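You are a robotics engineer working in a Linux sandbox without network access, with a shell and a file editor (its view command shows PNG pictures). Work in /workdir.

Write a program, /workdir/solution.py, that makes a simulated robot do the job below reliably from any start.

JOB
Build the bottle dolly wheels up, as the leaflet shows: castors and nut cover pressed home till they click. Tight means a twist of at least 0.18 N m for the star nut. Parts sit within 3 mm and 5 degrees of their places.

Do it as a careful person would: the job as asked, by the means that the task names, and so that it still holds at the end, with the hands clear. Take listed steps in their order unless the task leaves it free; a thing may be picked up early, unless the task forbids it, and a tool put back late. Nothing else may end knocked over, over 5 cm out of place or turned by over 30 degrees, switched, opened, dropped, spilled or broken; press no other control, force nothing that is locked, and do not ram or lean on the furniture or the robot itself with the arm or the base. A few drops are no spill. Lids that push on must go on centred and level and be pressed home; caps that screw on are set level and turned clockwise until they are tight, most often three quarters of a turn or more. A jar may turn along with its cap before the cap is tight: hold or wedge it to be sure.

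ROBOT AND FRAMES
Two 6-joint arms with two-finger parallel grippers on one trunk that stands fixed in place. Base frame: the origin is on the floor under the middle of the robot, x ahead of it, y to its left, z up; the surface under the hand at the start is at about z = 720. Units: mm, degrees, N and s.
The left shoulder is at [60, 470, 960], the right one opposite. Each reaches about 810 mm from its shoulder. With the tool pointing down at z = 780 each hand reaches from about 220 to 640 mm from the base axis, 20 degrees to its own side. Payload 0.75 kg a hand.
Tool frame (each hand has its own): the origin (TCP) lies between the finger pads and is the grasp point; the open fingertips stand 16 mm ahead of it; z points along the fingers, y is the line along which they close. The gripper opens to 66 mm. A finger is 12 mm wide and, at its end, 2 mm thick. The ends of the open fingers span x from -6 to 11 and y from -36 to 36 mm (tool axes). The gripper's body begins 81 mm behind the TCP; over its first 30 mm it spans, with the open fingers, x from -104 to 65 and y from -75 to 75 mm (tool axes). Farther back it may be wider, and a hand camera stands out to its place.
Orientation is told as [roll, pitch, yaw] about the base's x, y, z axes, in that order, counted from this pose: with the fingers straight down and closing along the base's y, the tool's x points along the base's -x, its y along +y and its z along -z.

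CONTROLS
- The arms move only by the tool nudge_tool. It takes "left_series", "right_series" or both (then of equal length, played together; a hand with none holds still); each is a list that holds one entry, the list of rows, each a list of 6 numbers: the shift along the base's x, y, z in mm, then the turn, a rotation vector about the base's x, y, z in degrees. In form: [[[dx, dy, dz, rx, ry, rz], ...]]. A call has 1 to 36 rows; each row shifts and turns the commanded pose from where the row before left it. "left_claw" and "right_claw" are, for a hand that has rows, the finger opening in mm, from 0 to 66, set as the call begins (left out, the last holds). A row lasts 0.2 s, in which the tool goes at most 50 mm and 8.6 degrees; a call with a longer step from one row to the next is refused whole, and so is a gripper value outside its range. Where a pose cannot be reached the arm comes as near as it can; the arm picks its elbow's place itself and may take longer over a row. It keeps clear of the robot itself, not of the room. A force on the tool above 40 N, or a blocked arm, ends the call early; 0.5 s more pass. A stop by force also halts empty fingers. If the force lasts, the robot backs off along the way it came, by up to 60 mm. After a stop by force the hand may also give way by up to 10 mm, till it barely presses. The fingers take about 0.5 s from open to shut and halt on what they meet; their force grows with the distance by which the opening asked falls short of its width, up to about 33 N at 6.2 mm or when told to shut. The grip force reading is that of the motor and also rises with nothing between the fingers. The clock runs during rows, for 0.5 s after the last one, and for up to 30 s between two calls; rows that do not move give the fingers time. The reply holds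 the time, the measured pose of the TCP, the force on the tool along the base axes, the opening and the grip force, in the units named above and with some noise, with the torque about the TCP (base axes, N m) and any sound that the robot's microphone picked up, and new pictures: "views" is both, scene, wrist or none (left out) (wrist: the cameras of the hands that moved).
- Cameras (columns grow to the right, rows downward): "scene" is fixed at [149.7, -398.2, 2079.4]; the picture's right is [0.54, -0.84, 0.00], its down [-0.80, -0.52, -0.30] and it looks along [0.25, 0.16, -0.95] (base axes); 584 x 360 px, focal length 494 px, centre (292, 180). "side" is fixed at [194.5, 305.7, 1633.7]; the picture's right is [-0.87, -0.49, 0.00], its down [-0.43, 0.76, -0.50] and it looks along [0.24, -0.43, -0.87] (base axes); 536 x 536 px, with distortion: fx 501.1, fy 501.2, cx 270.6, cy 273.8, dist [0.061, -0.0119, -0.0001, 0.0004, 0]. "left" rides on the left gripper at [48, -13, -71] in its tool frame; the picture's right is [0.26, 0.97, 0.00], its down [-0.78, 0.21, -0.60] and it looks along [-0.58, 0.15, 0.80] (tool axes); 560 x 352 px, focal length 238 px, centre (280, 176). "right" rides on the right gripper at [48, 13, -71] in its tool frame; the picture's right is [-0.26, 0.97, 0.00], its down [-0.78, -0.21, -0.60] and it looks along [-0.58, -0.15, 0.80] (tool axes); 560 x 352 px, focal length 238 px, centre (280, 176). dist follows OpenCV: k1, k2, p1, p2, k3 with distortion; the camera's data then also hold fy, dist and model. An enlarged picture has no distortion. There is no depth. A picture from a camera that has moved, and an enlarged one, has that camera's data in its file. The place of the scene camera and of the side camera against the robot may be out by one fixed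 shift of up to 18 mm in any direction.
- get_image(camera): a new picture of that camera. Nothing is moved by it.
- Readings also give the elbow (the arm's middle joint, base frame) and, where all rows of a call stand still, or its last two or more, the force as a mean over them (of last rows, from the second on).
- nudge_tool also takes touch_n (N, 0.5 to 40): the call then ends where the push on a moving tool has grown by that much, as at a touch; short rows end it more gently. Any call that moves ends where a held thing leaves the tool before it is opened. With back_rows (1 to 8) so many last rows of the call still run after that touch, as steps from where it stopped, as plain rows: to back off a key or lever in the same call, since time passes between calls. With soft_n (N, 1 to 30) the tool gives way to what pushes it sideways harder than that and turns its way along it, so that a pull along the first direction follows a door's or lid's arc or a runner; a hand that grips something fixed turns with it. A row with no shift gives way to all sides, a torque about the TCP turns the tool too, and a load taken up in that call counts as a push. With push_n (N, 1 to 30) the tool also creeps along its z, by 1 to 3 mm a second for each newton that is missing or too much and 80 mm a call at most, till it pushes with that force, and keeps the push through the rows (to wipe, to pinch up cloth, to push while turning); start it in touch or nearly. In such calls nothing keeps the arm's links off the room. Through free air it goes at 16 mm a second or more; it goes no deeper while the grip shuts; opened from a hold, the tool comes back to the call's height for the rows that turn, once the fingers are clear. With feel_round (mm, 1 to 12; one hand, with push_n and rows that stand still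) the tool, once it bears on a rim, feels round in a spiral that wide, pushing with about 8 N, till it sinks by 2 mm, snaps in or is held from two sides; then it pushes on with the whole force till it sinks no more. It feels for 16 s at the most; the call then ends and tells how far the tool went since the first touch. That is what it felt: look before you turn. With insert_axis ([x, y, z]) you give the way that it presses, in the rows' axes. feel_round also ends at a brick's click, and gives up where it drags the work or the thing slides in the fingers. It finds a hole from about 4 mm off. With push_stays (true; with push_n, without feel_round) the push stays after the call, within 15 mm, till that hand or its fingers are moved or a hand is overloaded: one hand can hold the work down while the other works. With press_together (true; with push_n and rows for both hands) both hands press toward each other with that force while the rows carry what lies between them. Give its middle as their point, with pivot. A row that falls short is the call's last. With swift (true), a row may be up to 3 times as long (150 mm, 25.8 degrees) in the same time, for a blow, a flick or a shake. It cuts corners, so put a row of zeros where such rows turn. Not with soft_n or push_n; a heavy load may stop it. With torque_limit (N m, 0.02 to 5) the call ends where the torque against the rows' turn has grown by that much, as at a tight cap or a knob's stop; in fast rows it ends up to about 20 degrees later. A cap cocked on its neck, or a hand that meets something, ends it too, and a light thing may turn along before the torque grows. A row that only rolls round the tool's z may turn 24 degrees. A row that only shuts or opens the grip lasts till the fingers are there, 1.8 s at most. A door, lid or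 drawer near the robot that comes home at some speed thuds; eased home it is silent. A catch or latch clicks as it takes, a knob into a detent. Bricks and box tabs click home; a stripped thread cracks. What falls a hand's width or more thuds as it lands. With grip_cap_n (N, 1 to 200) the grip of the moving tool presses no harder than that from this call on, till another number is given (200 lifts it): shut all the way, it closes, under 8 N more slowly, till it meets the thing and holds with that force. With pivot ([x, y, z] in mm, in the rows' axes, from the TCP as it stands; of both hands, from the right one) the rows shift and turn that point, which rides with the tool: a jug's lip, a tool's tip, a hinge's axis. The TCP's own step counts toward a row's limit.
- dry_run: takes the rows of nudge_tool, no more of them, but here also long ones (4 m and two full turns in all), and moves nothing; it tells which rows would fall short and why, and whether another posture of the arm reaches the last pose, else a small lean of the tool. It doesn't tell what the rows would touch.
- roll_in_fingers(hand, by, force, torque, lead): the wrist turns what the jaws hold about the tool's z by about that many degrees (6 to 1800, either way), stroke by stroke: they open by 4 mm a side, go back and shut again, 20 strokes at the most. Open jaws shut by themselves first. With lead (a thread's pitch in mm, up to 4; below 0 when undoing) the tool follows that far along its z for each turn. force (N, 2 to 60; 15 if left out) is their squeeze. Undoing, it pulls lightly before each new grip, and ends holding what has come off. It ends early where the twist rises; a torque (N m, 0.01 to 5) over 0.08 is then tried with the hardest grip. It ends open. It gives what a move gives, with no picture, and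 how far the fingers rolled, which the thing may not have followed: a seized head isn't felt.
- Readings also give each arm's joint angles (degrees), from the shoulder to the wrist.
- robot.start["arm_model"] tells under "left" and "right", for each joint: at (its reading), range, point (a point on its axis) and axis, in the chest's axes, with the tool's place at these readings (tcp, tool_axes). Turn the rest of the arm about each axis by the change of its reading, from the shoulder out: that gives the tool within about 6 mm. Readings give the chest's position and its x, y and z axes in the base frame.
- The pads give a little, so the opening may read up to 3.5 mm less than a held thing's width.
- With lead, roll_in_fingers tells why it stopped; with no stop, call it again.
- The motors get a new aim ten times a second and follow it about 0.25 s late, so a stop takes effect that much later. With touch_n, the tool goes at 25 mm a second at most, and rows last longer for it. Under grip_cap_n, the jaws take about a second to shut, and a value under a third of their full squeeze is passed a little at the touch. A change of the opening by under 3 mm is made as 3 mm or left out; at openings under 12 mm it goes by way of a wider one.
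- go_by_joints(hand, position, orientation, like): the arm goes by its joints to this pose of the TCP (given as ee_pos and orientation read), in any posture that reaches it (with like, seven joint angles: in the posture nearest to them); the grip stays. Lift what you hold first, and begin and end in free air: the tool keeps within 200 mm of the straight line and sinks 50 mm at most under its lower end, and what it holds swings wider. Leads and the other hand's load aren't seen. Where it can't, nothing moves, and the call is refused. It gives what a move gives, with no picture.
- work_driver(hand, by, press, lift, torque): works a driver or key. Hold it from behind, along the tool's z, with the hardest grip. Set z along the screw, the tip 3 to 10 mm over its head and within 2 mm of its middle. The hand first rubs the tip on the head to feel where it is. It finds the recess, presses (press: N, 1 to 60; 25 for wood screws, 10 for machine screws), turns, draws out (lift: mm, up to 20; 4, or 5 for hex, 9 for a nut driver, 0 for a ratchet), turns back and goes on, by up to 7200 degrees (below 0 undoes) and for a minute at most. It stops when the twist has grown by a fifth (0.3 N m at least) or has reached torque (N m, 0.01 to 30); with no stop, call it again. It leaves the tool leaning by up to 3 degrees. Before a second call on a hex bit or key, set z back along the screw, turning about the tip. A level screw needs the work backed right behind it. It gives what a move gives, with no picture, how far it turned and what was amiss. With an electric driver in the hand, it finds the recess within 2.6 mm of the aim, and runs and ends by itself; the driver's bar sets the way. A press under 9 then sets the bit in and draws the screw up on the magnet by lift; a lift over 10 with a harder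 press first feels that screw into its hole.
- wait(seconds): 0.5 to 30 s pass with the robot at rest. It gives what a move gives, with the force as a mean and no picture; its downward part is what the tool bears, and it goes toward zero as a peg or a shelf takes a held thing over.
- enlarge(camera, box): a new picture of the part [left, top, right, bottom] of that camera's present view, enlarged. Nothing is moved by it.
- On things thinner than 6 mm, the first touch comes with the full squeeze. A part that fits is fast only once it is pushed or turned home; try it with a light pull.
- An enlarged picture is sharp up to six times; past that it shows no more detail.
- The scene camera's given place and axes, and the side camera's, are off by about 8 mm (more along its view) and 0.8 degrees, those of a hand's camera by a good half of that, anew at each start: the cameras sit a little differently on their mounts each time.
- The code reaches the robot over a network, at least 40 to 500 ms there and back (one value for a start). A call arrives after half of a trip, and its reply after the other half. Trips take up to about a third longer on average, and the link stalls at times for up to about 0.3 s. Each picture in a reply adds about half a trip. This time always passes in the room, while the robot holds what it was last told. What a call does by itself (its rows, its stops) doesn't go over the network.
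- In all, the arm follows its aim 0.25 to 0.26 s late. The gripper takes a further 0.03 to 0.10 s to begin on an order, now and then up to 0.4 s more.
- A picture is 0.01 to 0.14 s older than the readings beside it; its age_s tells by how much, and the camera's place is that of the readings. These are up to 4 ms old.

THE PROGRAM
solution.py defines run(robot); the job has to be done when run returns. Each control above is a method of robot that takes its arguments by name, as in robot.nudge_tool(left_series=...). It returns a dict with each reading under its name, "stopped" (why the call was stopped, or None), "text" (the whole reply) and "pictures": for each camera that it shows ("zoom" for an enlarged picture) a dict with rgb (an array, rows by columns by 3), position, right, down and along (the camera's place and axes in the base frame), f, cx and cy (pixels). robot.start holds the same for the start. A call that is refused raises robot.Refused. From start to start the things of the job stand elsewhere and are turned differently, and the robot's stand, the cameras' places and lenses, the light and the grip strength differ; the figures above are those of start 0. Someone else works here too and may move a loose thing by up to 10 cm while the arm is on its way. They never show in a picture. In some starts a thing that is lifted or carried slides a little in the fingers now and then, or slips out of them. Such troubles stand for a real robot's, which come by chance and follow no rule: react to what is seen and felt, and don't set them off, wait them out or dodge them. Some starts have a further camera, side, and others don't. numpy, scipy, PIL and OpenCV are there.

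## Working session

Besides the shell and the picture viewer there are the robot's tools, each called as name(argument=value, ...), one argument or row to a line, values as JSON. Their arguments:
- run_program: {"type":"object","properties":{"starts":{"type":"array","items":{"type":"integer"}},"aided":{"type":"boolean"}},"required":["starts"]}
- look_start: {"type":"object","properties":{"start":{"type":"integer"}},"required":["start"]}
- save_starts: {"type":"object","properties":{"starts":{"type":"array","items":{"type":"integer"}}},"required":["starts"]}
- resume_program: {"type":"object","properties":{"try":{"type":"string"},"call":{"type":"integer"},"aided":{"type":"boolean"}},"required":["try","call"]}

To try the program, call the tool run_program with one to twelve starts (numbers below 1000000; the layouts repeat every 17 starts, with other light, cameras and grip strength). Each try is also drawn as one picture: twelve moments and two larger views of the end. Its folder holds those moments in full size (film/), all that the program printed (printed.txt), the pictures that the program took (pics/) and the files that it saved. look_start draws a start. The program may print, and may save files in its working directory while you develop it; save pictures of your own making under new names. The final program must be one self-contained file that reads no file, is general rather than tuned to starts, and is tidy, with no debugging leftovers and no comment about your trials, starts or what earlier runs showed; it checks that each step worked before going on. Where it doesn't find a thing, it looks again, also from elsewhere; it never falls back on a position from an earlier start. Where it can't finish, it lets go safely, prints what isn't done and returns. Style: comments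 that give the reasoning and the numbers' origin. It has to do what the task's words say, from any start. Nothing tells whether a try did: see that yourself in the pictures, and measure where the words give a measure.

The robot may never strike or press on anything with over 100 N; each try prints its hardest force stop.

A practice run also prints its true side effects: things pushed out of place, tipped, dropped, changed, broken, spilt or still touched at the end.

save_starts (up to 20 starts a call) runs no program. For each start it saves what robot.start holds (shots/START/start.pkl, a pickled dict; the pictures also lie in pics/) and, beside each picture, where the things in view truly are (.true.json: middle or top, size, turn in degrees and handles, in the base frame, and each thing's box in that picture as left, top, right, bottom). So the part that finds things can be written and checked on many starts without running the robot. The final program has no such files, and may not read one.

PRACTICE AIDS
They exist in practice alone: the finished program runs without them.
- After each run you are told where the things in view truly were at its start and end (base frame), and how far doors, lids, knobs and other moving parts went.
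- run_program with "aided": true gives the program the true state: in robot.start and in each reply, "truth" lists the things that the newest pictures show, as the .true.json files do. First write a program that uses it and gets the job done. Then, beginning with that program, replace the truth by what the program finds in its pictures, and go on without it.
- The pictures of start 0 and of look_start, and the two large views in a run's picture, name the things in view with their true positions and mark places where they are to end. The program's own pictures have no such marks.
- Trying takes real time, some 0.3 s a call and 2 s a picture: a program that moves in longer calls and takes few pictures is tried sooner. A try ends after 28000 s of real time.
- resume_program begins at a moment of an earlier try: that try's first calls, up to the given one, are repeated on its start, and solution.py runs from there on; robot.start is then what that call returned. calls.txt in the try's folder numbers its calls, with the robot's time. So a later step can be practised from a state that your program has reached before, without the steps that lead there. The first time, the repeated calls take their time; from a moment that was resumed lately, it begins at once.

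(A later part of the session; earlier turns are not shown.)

```bash
cd /workdir && cat src/k_job.py
```

```text
# ---------------------------------------------------------------------------------------------
# The job, in the leaflet's order. Each step starts from whatever state it finds, so that it can
# simply be called again after a setback.
# ---------------------------------------------------------------------------------------------

PARTS = {ARM: 5, PLATE: 1, NUT: 1, COVER: 1, CASTOR: 5}
PITCH = 2.5  # of the stud's thread, as measured
TIGHT = 0.27  # N m: half as much again as the task asks, for the error of the reading


class Job(Builder):
    def __init__(self, robot):
        super().__init__(robot)
        # An arm enters between the hub's wedges, whose tops are 21.4 above the slot's floor; it may
        # hang 2.5 lower than it seems. The nut sinks by only 1.5 before its thread holds it up, so it
        # has to be well centred instead.
        self.seats = [Seat(ARM, self.hub, pose(axes=rz(72 * k)) @ pose([ARM_RADIUS, 0, 0]), 24, 16.5,
                           point=(-46.2, 0, 5.2), give=0.7) for k in range(5)]
        self.seats += [Seat(PLATE, self.hub, pose(DECK * UP), 24, 19.8),
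                       Seat(NUT, self.hub, pose((DECK + 15) * UP), 9, 10, slack=1.7)]
        self.vacated = []  # places in the tray that arms have left
        self.threaded = False  # whether the nut may be fast on the stud

    def free(self, kind):
        return [seat for seat in self.seats if seat.kind is kind and not seat.part]

    def take_stock(self):
        """Finds the castor tray with its parts, and the arm tray. The arms wait for the left hand."""
        self.search(RACK, 1, [(430, -380, 170)])
        self.search(TRAY, 1, [(430, 230, 170)])
        rack = self.all(RACK)[0]
        for kind in (PLATE, NUT, COVER):
            self.search(kind, 1, [(*rack.centre[:2], 140)])
        # Fallen castors have rolled round the block.
        self.search(CASTOR, 5, [(*place(rack.pose, (x, y, 0))[:2], 115) for x in (160, -60) for y in (110, -110)])
        self.floor = TABLE
        self.place_wall()

    def place_wall(self):
        """The leaflet stands behind the castor tray and whatever has been seen beyond it."""
        rack, = self.all(RACK)
        far = max(place(inv(rack.pose) @ t.pose, t.shape.hull)[:, 0].max() for t in [rack] + self.all(CASTOR))
        if self.wall is None or (inv(rack.pose) @ self.wall)[0, 3] < far + 12:
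            self.wall = rack.pose @ pose([far + 12, 60, 0])

    def find_again(self, thing):
        """Finds a thing that was dropped or moved. Someone else moves a thing by 10 cm at the most."""
        near = [(*thing.centre[:2], 130)]
        if thing is self.dolly:
            others = [t for t in self.things if t is not thing]
            self.things = list(others)
            try:
                self.search(thing.kind, 1, near)
                thing.pose = thing.kind.nearest_twin(self.things[-1].pose, thing.pose)
            finally:
                self.things = others + [thing]
            return
        hand = min((h for h in (self.left, self.right) if not h.load), key=lambda h: np.linalg.norm(h.tool[:3, 3] - thing.centre))
        for seat in self.free(thing.kind):  # it may have fallen onto its seat
            if np.linalg.norm(self.misfit(thing, seat)[:2]) < 12:
                thing.pose = self.target(seat, thing.pose)
                thing.stray = True
                if self.inspect(hand, thing, thorough=True):
                    return
        if thing in self.things:
            self.things.remove(thing)
        known = self.all(thing.kind)
        self.search(thing.kind, PARTS[thing.kind] - len(self.mounted(thing.kind)), near)
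        for found in self.all(thing.kind):
            found.stray |= found not in known

    def site_hub(self, turn=None):
        """Moves the bare hub to the best spot, with this turn or with any."""
        hand, hub, spot = self.right, self.dolly, self.best_spot()
        if turn is None and not hand.load and np.linalg.norm(spot - hub.pose[:3, 3]) < 12:
            return
        turns = range(-60, 61, 15) if turn is None else wrap(turn, 72) + np.array([0, -72, 72])
        self.move(hand, [hub], BY_STUD, [pose(spot, rz(heading(hub.pose[:3, 0]) + t)) for t in turns])
        if not self.inspect(hand, hub):
            raise Lost(hub)

    def bearing(self, hand, seat):
        """How far round the dolly a seat is from facing a hand's shoulder."""
        centre = self.dolly.pose[:3, 3]
        return wrap(heading(self.target(seat)[:3, 3] - centre) - heading(SHOULDERS[hand.side] - centre))

    def effort(self, hand, seat, grips, frame):
        """How strained a hand is at a seat when the dolly has the pose frame: with its load, or
        else with the best of these grips."""
        tools, costs = (inv(hand.hold)[None], 0) if hand.load else (grips.tools, grips.costs)
        turns = (0,) if seat.kind.repeats == 1 else np.arange(0, 360, 30)
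        ends = frame @ seat.bearer.pose @ seat.at @ pose(axes=rz(turns))[:, None] @ tools
        # It is cramped by the robot's deck on the one side, and by the leaflet on the other.
        leaflet = (inv(self.wall @ pose(axes=ry(WALL_LEAN))) @ ends)[..., 0, :] @ np.c_[PALM.hull, [1] * len(PALM.hull)].T
        cramped = (np.maximum(260 - ends[..., 0, 3], 0) + 2 * np.maximum(leaflet.max(-1) + 15, 0)) / 8
        return np.min(hand.strain(ends) + hand.strain(shifted(ends, 50 * UP)) + cramped + costs)

    def swing_dolly(self, turn):
        """Slides the dolly to its best spot and turns it by up to this much. It is taken by an arm
        or, if none is in reach, by the stud, which may slip in the fingers."""
        dolly = self.dolly
        by_arm = Grips(30, 44, [(arm.pose @ tool, cost) for arm in self.mounted(ARM)
                                for tool, cost in zip(BY_WAIST.tools, BY_WAIST.costs)])
        for grips, most in [(by_arm, 108), (by_arm, 72), (BY_STUD, 108), (by_arm, 36)]:
            if grips is BY_STUD and self.mounted(PLATE):
                continue
            goal = pose(self.best_spot(), rz(np.clip(turn, -most, most)) @ dolly.pose[:3, :3])
            choices = [(self.choose(hand, dolly, grips, [goal]), hand) for hand in (self.left, self.right) if not hand.load]
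            for _, hand in sorted((c for c in choices if c[0]), key=lambda c: c[0][0]):
                self.park(self.other(hand))
                self.grasp(hand, [dolly], grips, [goal])
                hand.load = None
                self.slide(hand, goal, 2 if grips is BY_STUD else -2)
                self.let_go(hand)
                if not self.inspect(hand, dolly):
                    raise Lost(dolly)
                return
        raise Setback('the dolly cannot be turned')

    def offer(self, hand, kind, grips):
        """The free seat that a hand can best fill. The dolly is moved if there is none, or if it has
        got so near to other things that an arm might come to lie on them."""
        seats = self.free(kind)
        for seat in seats:
            if any(self.engaged(thing, seat) for thing in self.all(kind)):
                return seat
        for attempt in range(5):
            efforts = [self.effort(hand, seat, grips, self.dolly.pose) for seat in seats]
            spot, axes = self.best_spot(), self.dolly.pose[:3, :3]
            least, turn = min((abs(turn) / 150 + self.effort(hand, seat, grips, pose(spot, rz(turn) @ axes)), turn)
                              for turn in range(-180, 180, 6) for seat in seats)
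            crowded = kind is ARM and self.leeway(self.dolly.pose[:3, 3]) < min(self.leeway(spot), 10) - 6
            if min(efforts) < max(1.4, least + 0.5) and (attempt or not crowded):
                return seats[np.argmin(efforts + np.abs([self.bearing(hand, seat) for seat in seats]) / 1000)]
            if self.mounted(ARM):
                self.swing_dolly(turn)
            else:
                self.site_hub(turn)
        raise Setback(f'no seat for the {kind.name} is in reach')

    def fetch(self, hand, seat, grips, things=None):
        """Gets a part for a seat into the fingers. One that is part way onto its seat is taken
        where it is."""
        if not hand.load:
            self.park(self.other(hand))
            things = [t for t in self.all(seat.kind) if self.engaged(t, seat)] or things or self.all(seat.kind)
            turns = (0,) if seat.kind.repeats == 1 else range(0, 360, 30)
            self.grasp(hand, things, grips, [self.target(seat) @ pose(axes=rz(turn)) for turn in turns])
            if not self.engaged(hand.load, seat):
                self.vacated += [hand.load.pose] * (seat.kind is ARM)
                self.lift(hand)

    def bring_nearer(self, hand):
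        """Moves an arm that is too far off for a proper grip to a place that another has left."""
        places = [where for where in self.vacated if self.vacant(ARM.shape, where, hand.load)]
        if not places:
            raise Setback('no arm is in reach')
        self.move(hand, self.all(ARM), ANYHOW, places[:2])

    def lay_arm(self):
        """Lays an arm on its peg, and with it turns the hub so that the next slot is in reach."""
        hand = self.left
        if hand.load and hand.grips is ANYHOW:
            self.bring_nearer(hand)
        seat = self.offer(hand, ARM, BY_SIDES)
        try:
            self.fetch(hand, seat, BY_SIDES)
        except NoGrip:
            self.bring_nearer(hand)
            self.fetch(hand, seat, BY_SIDES)
        arm, seat = hand.load, self.offer(hand, ARM, BY_SIDES)
        self.insert(hand, seat, self.target(seat), short=1.5)
        self.lower(hand, seat)
        turns = [self.bearing(hand, other) for other in self.free(ARM) if other is not seat]
        turn = min(turns, key=abs) if turns else 0
        spot, grip = self.best_spot(), inv(self.dolly.pose) @ hand.tool
        goals = [pose(spot, rz(np.clip(turn, -rest, rest) - turn) @ self.dolly.pose[:3, :3]) for rest in range(36, 110, 6)]
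        for goal in [goal for goal in goals if hand.strain(goal @ grip) < 1.5][:1]:
            self.slide(hand, goal)
        self.let_go(hand)
        self.confirm(hand, arm, seat)
        self.seats.append(Seat(CASTOR, seat.part, pose([SOCKET_X, 0, DECK - STEM]), STEM + 2, STEM - 4.5, 6.5))

    def lay_plate(self):
        hand = self.right
        seat = self.offer(hand, PLATE, BY_BOSS)
        if not hand.load:
            # The plate will hide the hub, which is then known only by the arms. These have shifted on
            # their pegs as the dolly was turned.
            self.park(self.left)
            self.survey(hand)
        self.fetch(hand, seat, BY_BOSS)
        plate = hand.load
        self.insert(hand, seat, self.handiest(hand, seat))
        self.lower(hand, seat)
        self.let_go(hand)
        self.confirm(hand, plate, seat)

    def twist(self, hand, seat, span, push):
        """Turns the held nut clockwise by up to span, lets go, and returns whether it got tight. The
        hand bears down, so that friction holds the dolly. A nut that runs free reads up to 0.19 N m, the
        wrist's friction. Once it is down the torque grows by 0.03 N m a degree, and at 0.5 N m the dolly
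        turns along or the nut is squeezed out of the fingers; so the last steps are small."""
        axis, tool, height = self.target(seat)[:3, 3], hand.tool, self.misfit(hand.load, seat)[2]
        angle, torques, twists = 0, [0.15], np.zeros(1)
        try:
            while angle < span:
                step = 6 if twists[-1] > 0.12 else 10 if height - PITCH * angle / 360 < 1.6 else 40
                angles = np.linspace(angle, min(angle + step, span), 2 + step // 10)
                path = [shifted(turned(tool, -a * UP, axis), -PITCH * a / 360 * UP) for a in angles]
                hand.check(hand.press(path, push + 4 * np.sum(twists[-3:] > 0.12), pace=20))
                angle, torques = angles[-1], torques + [hand.moment[2]]
                twists = np.array(torques) - min(np.median(torques), 0.15)
                if max(twists[-2:].min(), twists[-1] - 0.08) > TIGHT:
                    return True
            return False
        finally:
            if hand.load:
                self.let_go(hand, 25)

    def screw_nut(self):
        hand, (nut,), (seat,) = self.right, self.all(NUT), self.free(NUT)
        if self.threaded:  # lifting the nut would lift the dolly, so looks have to show that it is loose
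            self.survey(hand)
            if not self.inspect(hand, nut):
                raise Lost(nut)
            self.threaded = np.linalg.norm(self.misfit(nut, seat)[:2]) < 6
        if not self.threaded:
            # A nut that lay near the robot is held aslant. Its thread is only started that way.
            self.fetch(hand, self.offer(hand, NUT, UPRIGHT), BY_FLANGE)
            self.insert(hand, seat, self.handiest(hand, seat, -140))
            self.threaded = True
            self.twist(hand, seat, 60, 9)
        for stroke in range(7):  # it takes three turns, and the wrist makes nearly one at a time
            rolls = hand.joints(nut.pose @ UPRIGHT.tools)[:, 5]
            wound_back = UPRIGHT.only(zip(UPRIGHT.tools, np.abs(rolls + 155) / 20))
            self.grasp(hand, [nut], wound_back)
            self.measure_hold(hand)
            if not self.sight(hand, seat):
                self.let_go(hand)
                raise Lost(self.dolly)
            off = self.misfit(nut, seat)
            if np.linalg.norm(off[:2]) > 6 or stroke > 1 and off[2] > 6:  # two strokes take it from 8 to 3.5
                self.threaded = False
                self.let_go(hand)
                raise Setback('the star nut has not caught the thread')
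            if self.twist(hand, seat, 160 - hand.q[5], 16):
                self.confirm(hand, nut, seat)
                self.seats.append(Seat(COVER, seat.part, pose(14.5 * UP), 6.5, 4.3, slack=2.5))
                return
        raise Setback('the star nut does not get tight')

    def snap_in(self, hand, seat):
        """Puts the load on its seat and presses it home: in the fingers or, if it slides in them, from
        above. The click tells that it is home."""
        part, tips = hand.load, ON_TOP[seat.kind]
        self.insert(hand, seat, self.handiest(hand, seat))
        self.bear_on(hand, seat, inv(hand.hold))
        if not hand.clicked:
            hand.relax()
            self.measure_hold(hand)
            off = self.misfit(part, seat) if self.sight(hand, seat) else None
            if off is None or np.linalg.norm(off[:2]) > max(seat.slack, 5) or off[2] > seat.entered + 2.5:
                self.lift(hand, 25)
                raise Setback(f'the {part.kind.name} has missed its seat')
            self.let_go(hand)
            part.pose = shifted(self.target(seat, part.pose), seat.entered / 2 * UP)
            if not self.inspect(hand, part) or not self.sight(hand, seat):
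                raise Lost(part)
            choice = self.engaged(part, seat) and self.choose(hand, part, tips)
            if choice:
                self.reach_for(hand, part, tips, choice[1])
                hand.shift(-TIP_GAP * UP, pace=2.5)
                self.bear_on(hand, seat, backed(choice[1], -TIP_GAP))
        if hand.clicked:
            self.count_in(part, seat, self.target(seat, part.pose))
        self.let_go(hand)
        if not seat.part:
            raise Setback(f'the {part.kind.name} does not click')

    def fit_cover(self):
        hand = self.right
        seat = self.offer(hand, COVER, UPRIGHT)
        try:
            self.fetch(hand, seat, BY_RIM)
        except NoGrip:
            self.drag(hand, *self.all(COVER), BY_RIM)
            self.fetch(hand, seat, BY_RIM)
        self.snap_in(hand, seat)

    def clearings(self, hand, thing):
        """Spots where a hand can get at a thing from all sides, the best first. For the left hand they
        are in the arm tray; for the right hand on the castors' block or in the other half of that tray."""
        if hand is self.left:
            tray, spots = self.all(TRAY)[0], box(range(-100, 101, 25), (-45, 0, 45), (TRAY_FLOOR,))
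        else:
            tray, spots = self.all(RACK)[0], box((-50, -75, -100, 72), (-45, 0, 45), (TRAY_FLOOR,))
            spots[spots[:, 0] > 0, 2] = BLOCK_TOP
        costs, spots = np.abs(spots[:, 1]) / 5, place(tray.pose, spots)
        costs += np.abs(spots[:, 0] - 390) / 2
        for other in self.all(CASTOR):
            costs += (other is not thing) * 3 * np.maximum(95 - np.linalg.norm(spots - other.centre, axis=1), 0)
        return list(spots[np.argsort(costs)])

    def rests(self, hand, castor, grips):
        """Poses for a castor in the open. It can rest on an ear, on its back, or on its wheel and stem;
        the two nearest of these attitudes are offered. Held by its wheel it has to go on an ear, as
        its fork would else hang down."""
        spot, rests = self.clearings(hand, castor)[0], [rx(90), rx(-90)] + [ry(-94), ry(65)] * (grips is not BY_WHEEL)
        rests.sort(key=lambda rest: -rest[2] @ castor.pose[2, :3])
        return [pose(spot - [*(axes @ castor.shape.centre)[:2], (castor.shape.hull @ axes[2]).min()], axes)
                for axes in yawed(30, rests[:2])]

    def urgency(self, castor):
        """First comes a castor that is part way into its socket. Next comes one that stands outside
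        the block's holes, as it topples when the tray is jolted."""
        holes = place(self.all(RACK)[0].pose, [centre for centre, _, _ in RACK.model[1]])
        loose = castor.tilt < 30 and np.linalg.norm((holes - castor.pose[:3, 3])[:, :2], axis=1).min() > 15
        return 100 if any(self.engaged(castor, seat) for seat in self.free(CASTOR)) else 6 * loose

    def underfoot(self, castor, within=50):
        """Whether a castor has fallen so near the dolly that each is in the other's way."""
        return castor.tilt > 30 and np.linalg.norm((castor.centre - self.dolly.centre)[:2]) < DOLLY_RADIUS + within

    def next_castor(self):
        """The castor that is the least trouble, the hand that picks it up, its grips, and where it is
        to be laid first, if anywhere. One that lies is taken by its stem and passed to the other hand;
        if its stem is hard to get at, or it has fallen by the dolly, it is first moved into the open."""
        options = []
        for hand, castor in itertools.product((self.left, self.right), self.all(CASTOR)):
            for grips, trouble in [(BY_EARS, 0), (BY_STEM, 6)] + [(grips, 11) for grips in ROUGH]:
                trouble -= self.urgency(castor)
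                if trouble < min((option[0] for option in options), default=np.inf):
                    in_the_way = castor.stray and self.underfoot(castor)
                    rests = self.rests(hand, castor, grips) if grips in ROUGH or in_the_way else None
                    choice = self.choose(hand, castor, grips, rests)
                    if choice:
                        options.append((choice[0] + trouble, castor, hand, grips, rests))
        if not options:
            self.unblock(min(self.all(CASTOR), key=lambda castor: castor.blocked))
            raise NoGrip('no castor can be gripped as it lies')
        return min(options, key=lambda option: option[0])[1:]

    def unblock(self, castor):
        """Tries the next remedy for a castor that cannot be gripped. The first is a close look, as the
        scene camera may be a centimetre out. Then the dolly's castors are turned out of the way, and
        last the castor itself is pushed aside."""
        hand, castor.blocked = self.nearer_hand(castor.centre), castor.blocked + 1
        self.park(self.other(hand))
        if not self.inspect(hand, castor):
            raise Lost(castor)
        self.place_wall()  # it may have rolled beyond the place assumed for the leaflet
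        if castor.blocked > 1:
            castor.stray, swings = True, 2 * self.underfoot(castor, 120)  # the gripper is 158 wide
            if castor.blocked <= 1 + swings:
                self.swing_dolly(24)
            elif castor.blocked <= 3 + swings:  # a tray may go along, and must stay within 5 cm
                self.shove(hand, castor, [BY_STEM] + ROUGH)

    def fit_castor(self):
        holder = next((hand for hand in (self.left, self.right) if hand.load), None)
        castor, hand, grips, rests = (holder.load, holder, holder.grips, None) if holder else self.next_castor()
        if rests or grips in ROUGH:
            self.move(hand, [castor], grips, rests or self.rests(hand, castor, grips))
            castor.stray, grips = False, BY_STEM
        fitter = hand if grips is BY_EARS else self.other(hand)
        seat = self.offer(fitter, CASTOR, self.usable(hand, castor, grips) if grips is BY_EARS and not holder else BY_EARS)
        if grips is BY_STEM:
            self.pick_up(hand, [castor], grips)
            self.hand_over(hand, BY_EARS, self.target(seat))
        self.fetch(fitter, seat, BY_EARS, [castor])
        self.snap_in(fitter, self.offer(fitter, CASTOR, BY_EARS))

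    def handiest(self, hand, seat, roll=0):
        """A seat's pose; for a round part, turned so that the wrist is nearest to a roll."""
        targets = self.target(seat) @ pose(axes=rz((0,) if seat.kind.repeats == 1 else np.arange(0, 360, 5)))
        tools = targets @ inv(hand.hold)
        return targets[np.argmin(hand.strain(tools) + np.abs(hand.joints(tools)[:, 5] - roll) / 100)]

    def persist(self, step, *arguments):
        """Tries a step till it works, finding again whatever gets lost on the way. A load with which
        it has failed twice is put down, to be taken afresh."""
        lost, failures = [], 0
        for attempts_left in range(9, -1, -1):
            try:
                while lost:
                    self.find_again(lost[-1])
                    lost.pop()
                if failures == 2:
                    failures = 0
                    self.withdraw(self.left if self.left.load else self.right)
                return step(*arguments)
            except (Setback, self.robot.Refused) as setback:
                if not attempts_left:
                    raise
                if not isinstance(setback, Lost):
                    failures = failures + 1 if self.left.load or self.right.load else 0
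                elif setback.thing not in lost:
                    lost.append(setback.thing)

    def add(self, kind, count):
        """Fits one more part of a kind, unless so many are on already."""
        steps = {ARM: self.lay_arm, PLATE: self.lay_plate, NUT: self.screw_nut, COVER: self.fit_cover,
                 CASTOR: self.fit_castor}
        if len(self.mounted(kind)) < count:
            steps[kind]()

    def work(self):
        self.persist(self.calibrate, self.right)
        self.persist(self.take_stock)
        self.persist(self.site_hub)
        self.persist(self.calibrate, self.left)
        self.persist(self.search, ARM, 5, [(*self.all(TRAY)[0].centre[:2], 140)])
        for kind, count in PARTS.items():
            for k in range(count):
                self.persist(self.add, kind, k + 1)

    def withdraw(self, hand):
        """Leaves a load on its seat or in a tray, and takes the hand out of the way."""
        thing = hand.load
        if thing and any(self.engaged(thing, seat) for seat in self.free(thing.kind)):
            self.let_go(hand)
        elif thing:
            source = np.array([*thing.source[:2, 3], place(thing.source, thing.shape.hull)[:, 2].min()])
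            spots = [source] if thing is self.dolly else self.clearings(hand, thing) + [source]
            if thing.kind is CASTOR:  # it cannot stand by itself, and needs room to topple
                spots = [spot for spot in spots if spot[2] < TABLE + BLOCK_TOP / 2][:1]
            turns = yawed(30, [rot(swing(hand.tool[:3, 2], -UP)) @ thing.pose[:3, :3]]) + [thing.source[:3, :3]]
            targets = [pose(spot - [0, 0, (thing.shape.hull @ axes[2]).min()], axes) for spot in spots for axes in turns]
            self.put_down(hand, [where for where in targets if self.vacant(thing.shape, where, thing)])
        self.park(hand)

    def clear_off(self, hand):
        """Frees a hand at the end. A load for which no place is found is lowered till it touches."""
        try:
            self.withdraw(hand)
        except (Setback, self.robot.Refused):
            if hand.load:
                hand.shift((TABLE - place(hand.load.pose, hand.load.shape.hull)[:, 2].min()) * UP, touch_n=10)
                self.let_go(hand)
            self.park(hand)


def run(robot):
    job = Job(robot)
    try:
        job.work()
    except Exception as trouble:  # whatever it was, the hands have to let go safely
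        print('Cannot finish:', trouble)
    for hand in (job.left, job.right):
        try:
            job.clear_off(hand)
        except (Setback, robot.Refused) as setback:
            print(f'The {hand.side} hand stays where it is:', setback)
    missing = [f'{count - len(job.mounted(kind))} x {kind.name}' for kind, count in PARTS.items()
               if len(job.mounted(kind)) < count]
    print('Not fitted: ' + ', '.join(missing) if missing else 'The dolly is built.')
```

```bash
cd /workdir && cat src/e_hand.py
```

```text
# ---------------------------------------------------------------------------------------------
# The arms. Link lengths and joint ranges are those of robot.start["arm_model"].
# ---------------------------------------------------------------------------------------------

SHOULDERS = {'left': np.array([60.0, 470.0, 960.0]), 'right': np.array([60.0, -470.0, 960.0])}
UPPER_ARM, FOREARM_LENGTH, HAND_LENGTH = np.array([60.0, 0.0, 300.0]), 300.0, 199.7
# The ranges less a margin, which also keeps the elbow and the wrist from standing straight.
LOWEST, HIGHEST = np.array([-120, -45, 26, -150, 14, -171]), np.array([120, 67, 150, 150, 120, 171])
# How far each joint trails its aim because of friction, as measured in free air.
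PLAY = np.array([0.22, 0.6, 0.45, 0.14, 0.12, 0.3])
STIFFNESS = np.array([60, 265, 227, 10, 37, 10])  # N m per radian
HELD_UP = 10.0  # N; on the way down the joints' friction reads as 4 N at the most


class Setback(Exception):
    """A step did not work; it may be worth another attempt."""


class NoGrip(Setback):
    """A hand cannot get at a thing as it lies."""


class Lost(Setback):
    """A thing has left the fingers, or is not to be seen near its last place."""

    def __init__(self, thing):
        super().__init__(f'lost track of the {thing.kind.name}')
        self.thing = thing


def forearm(side, q):
    """The forearm's pose, with its origin at the wrist."""
    upper = rz(q[..., 0]) @ ry(q[..., 1])
    lower = upper @ ry(q[..., 2])
    return pose(SHOULDERS[side] + upper @ UPPER_ARM + lower[..., 2] * FOREARM_LENGTH, lower)


def forward(side, q):
    wrist = pose(axes=rz(q[..., 3]) @ ry(q[..., 4]) @ rz(q[..., 5]))
    return forearm(side, q) @ wrist @ pose([0, 0, HAND_LENGTH])


def inverse(side, t):
    """The joint angles, elbow up and wrist bent down, for tool poses. Where a pose is too far,
    the elbow comes out straight, which is outside its range."""
    w = t[..., :3, 3] - t[..., :3, 2] * HAND_LENGTH - SHOULDERS[side]
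    upper, kink = np.linalg.norm(UPPER_ARM), np.arctan2(UPPER_ARM[0], UPPER_ARM[2])
    cosine = (np.sum(w * w, -1) - upper ** 2 - FOREARM_LENGTH ** 2) / (2 * upper * FOREARM_LENGTH)
    bend = np.arccos(np.clip(cosine, -1, 1))
    pitch = (np.arctan2(np.hypot(w[..., 0], w[..., 1]), w[..., 2])
             - np.arctan2(FOREARM_LENGTH * np.sin(bend), upper + FOREARM_LENGTH * np.cos(bend)))
    a, b, c = heading(w), np.degrees(pitch - kink), np.degrees(bend + kink)
    m = np.swapaxes(rz(a) @ ry(b + c), -1, -2) @ t[..., :3, :3]
    return np.stack([a, b, c, heading(m[..., 2]), np.degrees(np.arccos(np.clip(m[..., 2, 2], -1, 1))),
                     heading(m[..., 2, :] * [-1, 1, 1])], -1)


def sag(q):
    """How far its own weight bends the shoulder and the elbow, as measured in free air."""
    upper, lower = np.sin(np.radians([q[1] + 11, q[1] + q[2]]))
    return np.array([0, 0.9 * upper + 0.42 * lower, 0.47 * lower, 0, 0, 0])


def bend(side, q, force):
    """How far beyond a posture the joints must aim for the tool to push with a force there."""
    levers = (forward(side, q + 0.01 * np.eye(6)) - forward(side, q))[:, :3, 3] / np.radians(0.01)
    return np.degrees(levers @ force / 1000 / STIFFNESS)


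def strain(q):
    """A cost for postures near the ends of the joints' ranges; infinite beyond them."""
    room = np.minimum(q - LOWEST, HIGHEST - q) / [10, 8, 16, 30, 20, 12]
    return np.where((room > 0).all(-1), np.sum(np.clip(1 - room, 0, 1) ** 2, -1), np.inf)


class Hand:
    """One arm. q is what its joints read; the true angles are q + offsets, and base is a
    shift that makes it agree with the other arm. aim is the posture that its motors were last
    given, from which the next rows are counted."""

    def __init__(self, robot, side):
        self.robot, self.side = robot, side
        self.offsets, self.base, self.calibrated = np.zeros(6), np.zeros(3), False
        # The thing in the fingers, its pose in the tool's frame and its width between them; the
        # sort of grip, and the one that was meant.
        self.load, self.hold, self.girth, self.grips, self.meant = None, None, 0.0, None, None
        self.clicked = False  # whether a click was heard since it last reached for a thing
        self.lens, self.bias, self.pairs = dict(robot.start['pictures'][side]), np.zeros(3), []
        self.take(robot.start)
        self.reconcile(camera_pose(self.lens))
        self.mount = self.given_mount  # the camera's true pose in the tool's frame
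        self.aim, self.opening = self.q - sag(self.q), self.width

    def take(self, reply):
        """Takes over the readings of a reply."""
        axes = Rotation.from_euler('xyz', reply[self.side + '_orientation'], degrees=True).as_matrix()
        self.reading = pose(reply[self.side + '_ee_pos'], axes @ DOWN_AXES)
        self.read(shifted(self.reading, self.bias))
        self.width = reply[self.side + '_grip_width']
        self.force = np.array(reply[self.side + '_wrist_force'])
        self.moment = np.array(reply[self.side + '_moment'])
        self.stopped = reply.get('stopped')
        self.clicked |= bool(re.search('heard:.*(snap|click)', reply.get('text', '')))

    def read(self, tool):
        self.q = inverse(self.side, tool)
        if self.load:
            self.load.pose = self.tool @ self.hold

    def reconcile(self, camera):
        """The readings and the camera's data tell the tool's place up to 1.5 mm apart, by a fixed and
        level bias. Pairs of both, with the hand turned in several ways, tell that bias from the
        camera's given place on the gripper."""
        self.pairs.append((self.reading[:3, :3], inv(self.reading) @ camera))
        turns, mounts = (np.array(column) for column in zip(*self.pairs))
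        terms = np.vstack([np.c_[turn.T, np.eye(3)] for turn in turns] + [np.diag([0.1, 0.1, 1, 0, 0, 0])])
        self.bias, at = np.split(np.linalg.lstsq(terms, np.r_[mounts[:, :3, 3].ravel(), np.zeros(6)], rcond=None)[0], 2)
        self.given_mount = pose(at, Rotation.from_matrix(mounts[:, :3, :3]).mean().as_matrix())

    @property
    def tool(self):
        return self.tool_at(self.q)

    def tool_at(self, q):
        return shifted(forward(self.side, q + self.offsets), self.base)

    def joints(self, tool):
        return inverse(self.side, shifted(tool, -self.base)) - self.offsets

    def strain(self, tool):
        q = self.joints(tool)
        return np.where(q[..., 2] + self.offsets[2] > 22, strain(q), np.inf)

    def play(self, aims, rest=0, opening=None, **options):
        """Sends the motors through these aims, then holds still for some rows. Returns whether
        all rows ran."""
        poses = forward(self.side, np.array([self.aim, *aims]))
        rows = [np.round(offset(b, a, np.zeros(3)), 4).tolist() for a, b in zip(poses, poses[1:])]
        rows += [[0.0] * 6] * rest
        if opening is not None:
            self.opening = options[self.side + '_claw'] = float(np.clip(opening, 0, 66))
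        for first in range(0, len(rows), 36):
            self.take(self.robot.nudge_tool(**{self.side + '_series': [rows[first:first + 36]]}, **options))
            if self.stopped:  # the robot then aims at where the hand is
                self.aim = self.q
                return False
        self.aim = np.array([self.aim, *aims])[-1]
        return True

    def in_rows(self, aims, pace):
        """These aims with as many more between them as keep the rows within pace mm, and within
        the 8.6 degrees that a row may turn."""
        rows = [self.aim]
        for aim in aims:
            last = rows[-1]
            for count in itertools.count(1):
                part = np.linspace(last, aim, count + 1)
                poses = forward(self.side, part)
                turns = Rotation.from_matrix(poses[1:, :3, :3] @ np.swapaxes(poses[:-1, :3, :3], 1, 2))
                if (np.linalg.norm(np.diff(poses[:, :3, 3], axis=0), axis=1).max() <= pace
                        and np.degrees(turns.magnitude().max()) <= min(8.4, 2 + pace / 3)):
                    break
            rows += list(part[1:])
        return rows[1:]

    def follow(self, path, pace=45.0, rest=0, opening=None):
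        """Goes through these postures in free air, aiming off by each joint's sag and play."""
        aims, last, lead = [], self.q, np.clip((self.aim + sag(self.q) - self.q) / PLAY, -1, 1)
        for q in path:
            lead = np.clip(lead + (q - last) / 0.15, -1, 1)
            aims.append(q - sag(q) + lead * PLAY)
            last = q
        self.check(self.play(self.in_rows(aims, pace), rest, opening))
        # In free air the true aim is near the reading, even where the robot could not follow a row.
        self.aim = np.clip(self.aim, *(self.q - sag(self.q) + side * (3 * PLAY + 0.5) for side in (-1, 1)))

    def check(self, completed):
        if self.load and self.width < self.girth - 6:
            thing, self.load = self.load, None
            self.grip(self.girth + 16)
            raise Lost(thing)
        if not completed:
            raise Setback(f'the {self.side} hand was stopped: {self.stopped}')

    def straight(self, tool, step=25.0):
        """The postures along a straight line from here to a pose."""
        change = offset(tool, self.tool, np.zeros(3))
        count = int(max(np.linalg.norm(change[:3]) / step, np.linalg.norm(change[3:]) / 7)) + 1
        return [self.joints(moved(self.tool, change * k / count, np.zeros(3))) for k in range(1, count + 1)]

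    def shift(self, *steps, pace=8.0, rest=1, **options):
        """Shifts the aim without turning it. Against something, each mm gives about a newton."""
        poses, at = [], forward(self.side, self.aim)
        for step in steps:
            count = int(np.linalg.norm(step) / pace) + 1
            poses += [shifted(at, np.multiply(step, k / count)) for k in range(1, count + 1)]
            at = poses[-1]
        return self.play(inverse(self.side, np.array(poses)), rest, **options)

    def relax(self):
        """Aims at where the hand is, so that it neither pushes nor jumps when it lets go."""
        self.play(self.in_rows([self.q - sag(self.q)], 8.0), 1)

    def press(self, tools, push, pace=6.0, **options):
        """Goes through poses at which something holds the tool up, pushing down with a force.
        Aiming the tool deeper would also tilt it, as the shoulder gives more than the wrist; so
        each joint aims ahead by its own share."""
        aims = [q - sag(q) + bend(self.side, q, -push * UP) for q in self.joints(np.array(tools))]
        return self.play(self.in_rows(aims, pace), 2, **options)

    def axes_of_approach(self, tool, way):
        """Sideways, outward from the shoulder, and way itself, bent a little if that spares
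        the elbow from dragging."""
        outward = unit(forearm(self.side, self.joints(tool))[:3, 3] - SHOULDERS[self.side])
        if abs(way @ outward) < 0.1:
            way = unit(way - outward * (way @ outward))
        return np.array([unit(np.cross(outward, way)), unit(outward - way * (way @ outward)), way])

    def run_up(self, aim, axes):
        """Backs straight off and comes up to an aim. The swerve leaves the waist and the elbow free of
        tension, and the straight part takes up the shoulder's play."""
        stops = [shifted(aim, np.dot([swerve, swerve, -back], axes))
                 for back, swerve in ((22, -5), (22, -5), (16, 1.5), (12, 1.5), (8, 0), (4, 0), (0, 0))]
        here = forward(self.side, self.aim)
        clear = shifted(here, -axes[2] * np.clip(12 - axes[2] @ (aim - here)[:3, 3], 0, 12))
        aims = inverse(self.side, np.array([clear] + stops))
        self.check(self.play([*self.in_rows(aims[:2], 25.0), *aims[2:]]))

    def line_up(self, tool, way, distance, point=(0, 0, 0), within=0.5):
        """Gets ready to move a point of the tool into this pose, along way, from a distance.
        Returns the step that then remains.

        Friction lets the hand stop some mm off, and swallows small corrections or even reverses
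        them. But the same run-up gives the same miss; so the hand repeats its run-up, aiming off
        by the last miss."""
        axes = self.axes_of_approach(tool, way)
        start = shifted(tool, -axes[2] * distance)
        goal = self.joints(start)
        lead = np.clip((goal - self.joints(shifted(start, -8 * axes[2]))) / PLAY, -1, 1) * PLAY
        aim, gain = forward(self.side, goal - sag(goal) + lead), 1.0
        for attempt in range(8):
            self.run_up(aim, axes)
            miss = offset(start, self.tool, point)
            if self.force[2] > HELD_UP:  # aiming off would only press harder
                break
            if attempt < 2 and np.linalg.norm(miss[3:]) > 0.9:  # turns go in steps of over half a degree
                aim = moved(aim, miss, point)
            elif np.all(np.abs(axes[:2] @ miss[:3]) < np.array([1, 1.8]) * within * (1 + attempt / 6)):
                break
            else:  # run-ups scatter by 0.4 mm, so later misses count for less
                aim, gain = shifted(aim, gain * miss[:3]), max(0.4, 0.6 * gain)
        if abs(axes[2] @ miss[:3]) < 1.5:  # what was learnt here also serves the next moves
            self.aim = self.aim + 0.7 * (self.q - sag(self.q) + lead - self.aim)
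        return axes[2] * (axes[2] @ offset(tool, self.tool, point)[:3])

    def grip(self, opening):
        self.play([], 1, opening)

    def squared(self, hold):
        """The pads draw a part into their middle and square it to them."""
        point = self.meant[:3, 3]
        return moved(hold, offset(inv(self.meant), hold, point) * [0, 1, 0, 1, 0, 1], point)

    def fingers(self, tool=None, opening=None):
        tool, opening = self.tool if tool is None else tool, self.width if opening is None else opening
        return [(finger, tool @ pose([0, side * opening / 2, 0])) for finger, side in zip(FINGERS, (1, -1))]

    def body(self, q):
        return [(PALM, self.tool_at(q)), (FOREARM, shifted(forearm(self.side, q + self.offsets), self.base))]

    def picture(self, points):
        """A picture from this hand's camera, enlarged about these points. Its data tell the
        present pose."""
        data = enlarged(self.robot, self.side, self.lens, self.tool @ self.mount, points)
        if not self.calibrated:
            self.reconcile(camera_pose(data))
        self.read(camera_pose(data) @ inv(self.given_mount))
        return Picture(data, self.tool @ self.mount, self.fingers())


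def enlarged(robot, name, lens, camera, points):
    """The part of a camera's view that holds these points. Enlarged pictures are free of
    distortion and stay sharp up to six times."""
    size, v = np.array(lens['rgb'].shape[1::-1], float), place(inv(camera), points)
    pixels = np.clip(v[:, :2] / np.maximum(v[:, 2:], 5) * lens['f'] + [lens['cx'], lens['cy']], 0, size)
    half = size / 2 * np.clip(np.max(np.ptp(pixels, axis=0) / size), 1 / 6, 1)
    middle = np.clip((pixels.min(0) + pixels.max(0)) / 2, half, size - half)
    reply = robot.enlarge(camera=name, box=np.r_[middle - half, middle + half].round(1).tolist())
    return dict(reply['pictures']['zoom'], white=lens.get('white'))
```

```bash
cd /workdir && cat src/j_dolly.py; cat dev/t43.py; cat dev/mockall.sh
```

```text
# ---------------------------------------------------------------------------------------------
# The dolly as far as it is built: where it stands, and bringing parts to their seats on it.
# ---------------------------------------------------------------------------------------------

class Seat:
    """A place for a part: its pose on the member that bears it, and the point of the part that has
    to find the way in. That point is still clear at the height mouth above its place; it is known
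    to be in when it is lower than entered and less than slack aside. A part that is held far from
    that point tips when it is held up, and so seems lower by give mm for each newton."""

    def __init__(self, kind, bearer, at, mouth, entered, slack=4.0, point=(0, 0, 0), give=0.0):
        self.kind, self.bearer, self.at, self.point = kind, bearer, at, np.array(point)
        self.mouth, self.entered, self.slack, self.give = mouth, entered, slack, give
        self.part, self.doubted = None, False


class Builder(Handler):
    def __init__(self, robot):
        super().__init__(robot)
        self.hub = Thing(HUB, pose())
        self.members = [self.hub]  # with poses in the dolly's frame

    @property
    def dolly(self):
        return next(thing for thing in self.things if thing.kind.name in ('hub', 'dolly'))

    def mounted(self, kind):
        return [member for member in self.members if member.kind is kind]

    def target(self, seat, like=None):
        """A seat's pose; for a part that may be turned anyhow, with the turn of like."""
        where = self.dolly.pose @ seat.bearer.pose @ seat.at
        return where if like is None or seat.kind.repeats == 1 else nearest_turn(where, like, 0)

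    def rebuild(self):
        dolly = self.dolly
        dolly.kind = assembly([(member.kind, member.pose) for member in self.members])
        dolly.shape = dolly.kind.shape

    def misfit(self, thing, seat):
        """The shift and turn by which a part is off a seat."""
        return offset(thing.pose, self.target(seat, thing.pose), seat.point)

    def engaged(self, thing, seat, push=0.0):
        """Whether a part is on its way into a seat. The deeper it is, the less it matters if it seems
        to be aside, as it could not have got so low there."""
        off = self.misfit(thing, seat)
        depth = seat.entered - seat.give * push - off[2]
        return (depth > 0 and off[2] > -4 and np.linalg.norm(off[:2]) < seat.slack + min(depth / 2, seat.slack)
                and np.linalg.norm(off[3:5]) < 15)

    def seated(self, thing, seat):
        """The task allows 3 mm and 5 degrees."""
        off = offset(thing.pose, self.target(seat, thing.pose), thing.shape.centre)
        return np.linalg.norm(off[:2]) < 3 and abs(off[2]) < 3 and np.linalg.norm(off[3:]) < 4.5

    def track(self, hand, seat):
        """Refits the dolly in a picture of a seat's surroundings, and then by itself the member
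        that bears the seat, as each has some play. Returns the dolly's sighting. The end of one
        arm is enough to follow a dolly that has stayed put, but not one that has turned."""
        dolly, reach = self.dolly, 50 + seat.kind.shape.radius
        picture = hand.picture(place(self.target(seat), seat.point) + box((-reach, reach), (-reach, reach), (0,)))
        picture = picture.behind(self.in_the_way(picture, dolly.centre, dolly.shape.radius, dolly))
        level = dolly.at_rest
        whole = unmoved = fit(picture, dolly.shape, dolly.pose, (3, 3, 1, 0.1, 0.1, 0.4), level, 2.5)
        # Pressing may have shifted it by some mm, and screwing turned it. Such a fit has to be
        # clearly better, since the arms' grooves look much like their sides.
        steps = [(*shift, 0, 0, 0, 0) for radius in (4, 9) for shift in circle(radius, step=180 / radius + 15)[1:]]
        steps += [(0, 0, 0, 0, 0, turn) for turn in (-4, 4, -9, 9, -15, 15)]
        for step in steps:
            if whole.weakest > 0.6 or whole.seen < GLIMPSE / 2:
                break
            spread = (6, 6, 1, 0.1, 0.1, 1.5 + abs(step[5]))
            sighting = fit(picture, dolly.shape, moved(dolly.pose, np.array(step), np.zeros(3)), spread, level, 3.5)
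            whole = max(whole, sighting, key=lambda s: (s.score + 0.03 * (s is unmoved)) * (s.seen > whole.seen / 2))
        if whole.seen > GOOD_VIEW:  # so many edges do not fit by chance, and glare may have bleached the arms
            whole.colour = max(whole.colour, 0.65)
        if convincing(whole, GLIMPSE):
            dolly.pose = whole.pose
            self.refit(picture, seat.bearer)
        return whole

    def sight(self, hand, seat):
        """Brings the dolly's pose up to date, however far it has moved within the picture."""
        return (convincing(self.track(hand, seat), GLIMPSE)
                or self.locate(hand, self.dolly) and convincing(self.track(hand, seat), GLIMPSE))

    def refit(self, picture, member):
        frame = self.dolly.pose
        view = picture.behind([(m.shape, frame @ m.pose) for m in self.members if m is not member])
        sighting = fit(view, member.shape, frame @ member.pose, (1.5, 1.5, 0.02, 0.02, 0.02, 1), capture=2.5)
        if convincing(sighting):
            member.pose = inv(frame) @ sighting.pose

    def survey(self, hand):
        """Looks at the whole dolly, and refits each of its members."""
        self.view(hand, self.dolly.centre, 230)
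        if not self.locate(hand, self.dolly):
            raise Lost(self.dolly)
        picture = hand.picture(self.dolly.surround(5))
        for member in self.members:
            self.refit(picture, member)
        self.rebuild()

    def leeway(self, spots):
        """How far the finished dolly would be from the nearest other thing, at each of these spots."""
        return np.min([cKDTree(place(t.pose, t.shape.skin)[:, :2]).query(spots[..., :2])[0]
                       for t in self.things if t not in (self.dolly, self.left.load, self.right.load)], 0) - DOLLY_RADIUS

    def best_spot(self):
        """Where to build: the right hand must reach the middle upright, to press and turn there;
        the dolly must be free to turn; and the nearer to the left hand the better. Other people's
        things may lie beyond the place where the hub was found."""
        spots = box(np.arange(250, 620, 5), np.arange(-220, 150, 5), (TABLE,))
        # The table's edge is not seen, but it is no farther off than the trays' near corners.
        edge = min(place(t.pose, t.shape.hull)[:, 0].min() for t in self.all(TRAY) + self.all(RACK))
        right, left = (np.linalg.norm((spots - SHOULDERS[side])[:, :2], axis=1) for side in ('right', 'left'))
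        front = max(edge - 10, 235) + ARM_RADIUS + SOCKET_X
        shortfalls = [22 - self.leeway(spots), right - 555, front - spots[:, 0], spots[:, 0] - max(self.first_x, front) - 15]
        return spots[np.argmin(left + sum(np.maximum(s, 0) ** 2 for s in shortfalls) / 4)]

    def slide(self, hand, goal, rise=-2):
        """With the fingers on the dolly, slides and turns it on the table. As a rule they bear down
        a little, so as not to lift an arm off its peg."""
        dolly = self.dolly
        start, grip = dolly.pose, inv(dolly.pose) @ hand.tool
        change = offset(goal, start, np.zeros(3)) * [1, 1, 0, 0, 0, 1]
        count = int(max(np.linalg.norm(change[:3]) / 10, abs(change[5]) / 5)) + 1
        hand.follow([hand.joints(shifted(moved(start, change * k / count, np.zeros(3)), rise * UP) @ grip)
                     for k in range(1, count + 1)], pace=12, rest=1)
        dolly.pose = moved(start, offset(hand.tool @ inv(grip), start, np.zeros(3)) * [1, 1, 0, 0, 0, 1], np.zeros(3))

    def vantages(self, hand, seat, tool):
        """Postures near a tool pose from which the camera sees a seat past the load."""
        bearer = self.dolly.pose @ seat.bearer.pose
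        marks = place(bearer, thinned(seat.bearer.shape.points, 150))
        weights = 1 / (30 + np.linalg.norm(marks - place(self.target(seat), seat.point), axis=1))
        options = []
        for radius, angle, height in itertools.product((35, 60, 85, 115), range(0, 360, 30), (0, 30, 60)):
            there = shifted(tool, rz(angle) @ [radius, 0, height])
            if np.isfinite(hand.strain(there)):
                view = View(hand.lens, there @ hand.mount, hand.fingers(there) + [(hand.load.shape, there @ hand.hold)])
                seen = np.average(view.shows(marks), weights=weights)
                options.append(((radius + height) / 600 - seen + 0.2 * hand.strain(there), hand.joints(there)))
        return (q for _, q in sorted(options, key=lambda option: option[0]) if self.room(hand, q) > 8)

    def take_aim(self, hand, seat, target):
        """Looks at the seat from beside it, and at the load."""
        over = shifted(target, (seat.mouth + 30) * UP) @ inv(hand.hold)
        for q in itertools.islice(self.vantages(hand, seat, over), 0, 9, 4):
            self.go(hand, q, 2)
            held = self.measure_hold(hand)
            if self.sight(hand, seat) and held:
                return
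        raise Lost(self.dolly) if held else Setback(f'the {seat.kind.name} is not to be seen in the fingers')

    def hover(self, hand, seat, target, aside):
        """Brings the load 4 mm over its seat's mouth, and aside of it by so much outward from the
        shoulder and to the left. Looks from there correct the aim. Returns the step down to the mouth."""
        outward = unit((target[:3, 3] - SHOULDERS[hand.side]) * [1, 1, 0])
        bias = aside[0] * outward + aside[1] * np.cross(UP, outward)
        for _ in range(3):
            mouth = shifted(self.target(seat, target), seat.mouth * UP + bias) @ inv(hand.hold)
            if np.linalg.norm(mouth[:3, 3] - hand.tool[:3, 3]) > 30:
                self.go(hand, hand.joints(shifted(mouth, 25 * UP)))
            step = hand.line_up(mouth, -UP, 4, place(hand.hold, seat.point))
            self.measure_hold(hand)
            sighting = self.track(hand, seat)
            if sighting.seen > GOOD_VIEW and sighting.edges < 0.5 and not seat.doubted:
                seat.doubted = True  # if it does not fit the next time either, it is only hard to see from here
                self.lift(hand, 25)
                raise Lost(self.dolly)
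            off = self.misfit(hand.load, seat)[:3] - bias
            if np.linalg.norm(off[:2] - outward[:2] * (off @ outward) / 2) < 0.8:
                break
        return unit(step) * max(off[2] - seat.mouth, 0)

    def enter(self, hand, seat, target, aside):
        """Lowers the load a little way into its seat, and returns whether it went in. The load may
        tip in the fingers instead, so a look has to tell how far it has got."""
        for step in (self.hover(hand, seat, target, aside) - (seat.mouth - seat.entered + 3) * UP, -3 * UP):
            hand.check(hand.shift(step, pace=2.5))
            if hand.clicked:
                return True
            if self.misfit(hand.load, seat)[2] > seat.entered + 1.8:
                break
            self.measure_hold(hand)
            self.track(hand, seat)
            if self.engaged(hand.load, seat, max(hand.force[2] - 2.5, 0)):  # friction reads as 2.5 N
                return True
        self.lift(hand, 12)
        return False

    def insert(self, hand, seat, target, short=0.5):
        """Gets the load into the mouth of its seat, trying round the seat's place if need be. A hand
        that is held up slides away from its shoulder as its aim sinks on; so it starts a little short."""
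        if self.engaged(hand.load, seat):
            return
        for attempt, aside in enumerate(((0, 0), (0, 0), (4, 0), (-4, 0), (0, 3), (0, -3), (7, 0), (-7, 0))):
            if attempt % 4 == 0:
                self.take_aim(hand, seat, target)
                if seat.kind is CASTOR and np.isinf(hand.strain(self.target(seat) @ inv(hand.hold))):
                    raise Setback('the socket is too near the end of the reach for pressing')
            if self.enter(hand, seat, target, np.multiply(aside, seat.slack / 10) - (short, 0)):
                return
        raise Setback(f'the {seat.kind.name} would not go onto its seat')

    def lower(self, hand, seat):
        """Lowers the load onto its seat. If it binds, it is rocked down."""
        hand.check(hand.shift(-UP * (self.misfit(hand.load, seat)[2] + 2), pace=4))
        if self.misfit(hand.load, seat)[2] > 3:
            target = self.target(seat, hand.load.pose)
            turns = 2 * np.vstack([np.eye(3), -np.eye(3), np.zeros(3)])
            hand.check(hand.press([moved(target, np.r_[0, 0, 0, turn], seat.point) @ inv(hand.hold) for turn in turns], 6, 3))

    def bear_on(self, hand, seat, grip):
        """With the tool at this pose in its frame, presses a part down ever harder till it clicks,
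        or till the fingers have slid past it. About three quarters of the push arrive. A push is
        never quite upright, and the dolly slides along with it by up to 7 mm."""
        start = hand.tool @ inv(grip)
        for push in range(16, 53, 6):
            part = hand.tool @ inv(grip)
            target = self.target(seat, part)
            height = offset(part, target, seat.point)[2]
            slid = height < -3 or np.linalg.norm((part - start)[:2, 3]) > 10
            if hand.clicked or slid or not hand.press([shifted(target, height * UP) @ grip], push):
                break
        self.dolly.pose = shifted(self.dolly.pose, (hand.tool @ inv(grip) - start)[:3, 3] * [1, 1, 0])

    def count_in(self, thing, seat, where):
        seat.part = Thing(thing.kind, inv(self.dolly.pose) @ where)
        self.things.remove(thing)
        self.members.append(seat.part)
        self.rebuild()

    def confirm(self, hand, thing, seat):
        """Checks by a look that a part that was let go sits on its seat, and counts it in."""
        thing.pose = self.target(seat, thing.pose)
        for fresh_view in (False, True):
            if fresh_view:
                self.view(hand, thing.centre, 110, hand.q)
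            if self.locate(hand, thing) and self.sight(hand, seat) and self.seated(thing, seat):
                where = self.target(seat, thing.pose)
                play = offset(thing.pose, where, seat.point) * [0.5, 0.5, 0, 0, 0, 1]
                return self.count_in(thing, seat, moved(where, play, seat.point))
        raise Lost(thing)
exec(open('/workdir/dev/off.py').read())
os.chdir('/tmp')
st=pickle.load(open('/workdir/shots/0/start.pkl','rb')); am=st['arm_model']['left']
print([j['range'] for j in (am['joints'] if 'joints' in am else am)] if not isinstance(am,dict) or 'joints' in am else am.keys())
import re
for r in sorted(glob.glob('/workdir/runs/056_*')+glob.glob('/workdir/runs/06[12]_*')):
    r=os.path.basename(r); Ls=open(rundir(r)+'/dev.log').read().split('\n'); C=cams(r)
    cks=sorted(int(re.search(r'ck_(\d+)',f).group(1)) for f in glob.glob(rundir(r)+'/ck_*.pkl')); b=loadck(r,cks[6])
    for i,l in enumerate(Ls):
        if '> bear_on' in l and 'castor' in l:
            n=int(l[1:].split()[0]); hand=b.left if 'left' in l else b.right
            F=[];clk=False
            for m in Ls[i+1:]:
                if re.search('heard.*(snap|click)',m): clk=True
                if '  nudge' in m:
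                    F.append(float(re.search(r'F \[.*?, .*?, (.*?)\]',m).group(1)))
                    if clk or len(F)==7: break
                if 'fit#' in m: break
            k=max(c for c in C if c<=n); tool=C[k][1]@inv(hand.mount); q=hand.joints(tool)
            aims=[q-sag(q)+bend(hand.side,q,-p*UP) for p in (0,22,46)]
            gaps=[ROBOT_DECK.distance(np.vstack([place(forward(hand.side,a),PALM.skin)]+[place(w,s.skin) for s,w in hand.fingers(forward(hand.side,a),27)]),60) for a in aims]
            if not clk or min(gaps)<25: print(r[-3:],n,hand.side[0],clk,tool[:3,3].round(),'q',q.round(),'aim46',aims[2].round()[1:3],'gap',np.round(gaps),'F',np.round(F))
#!/bin/bash
cd /workdir; echo ${@:-0 1 2 3 4 5 6 7 8 9 10 11 12 13 14 15 16} | tr ' ' '\n' | OMP_NUM_THREADS=1 OPENBLAS_NUM_THREADS=1 xargs -P2 -n1 python3 dev/mock.py 2>&1 | sort -n
```

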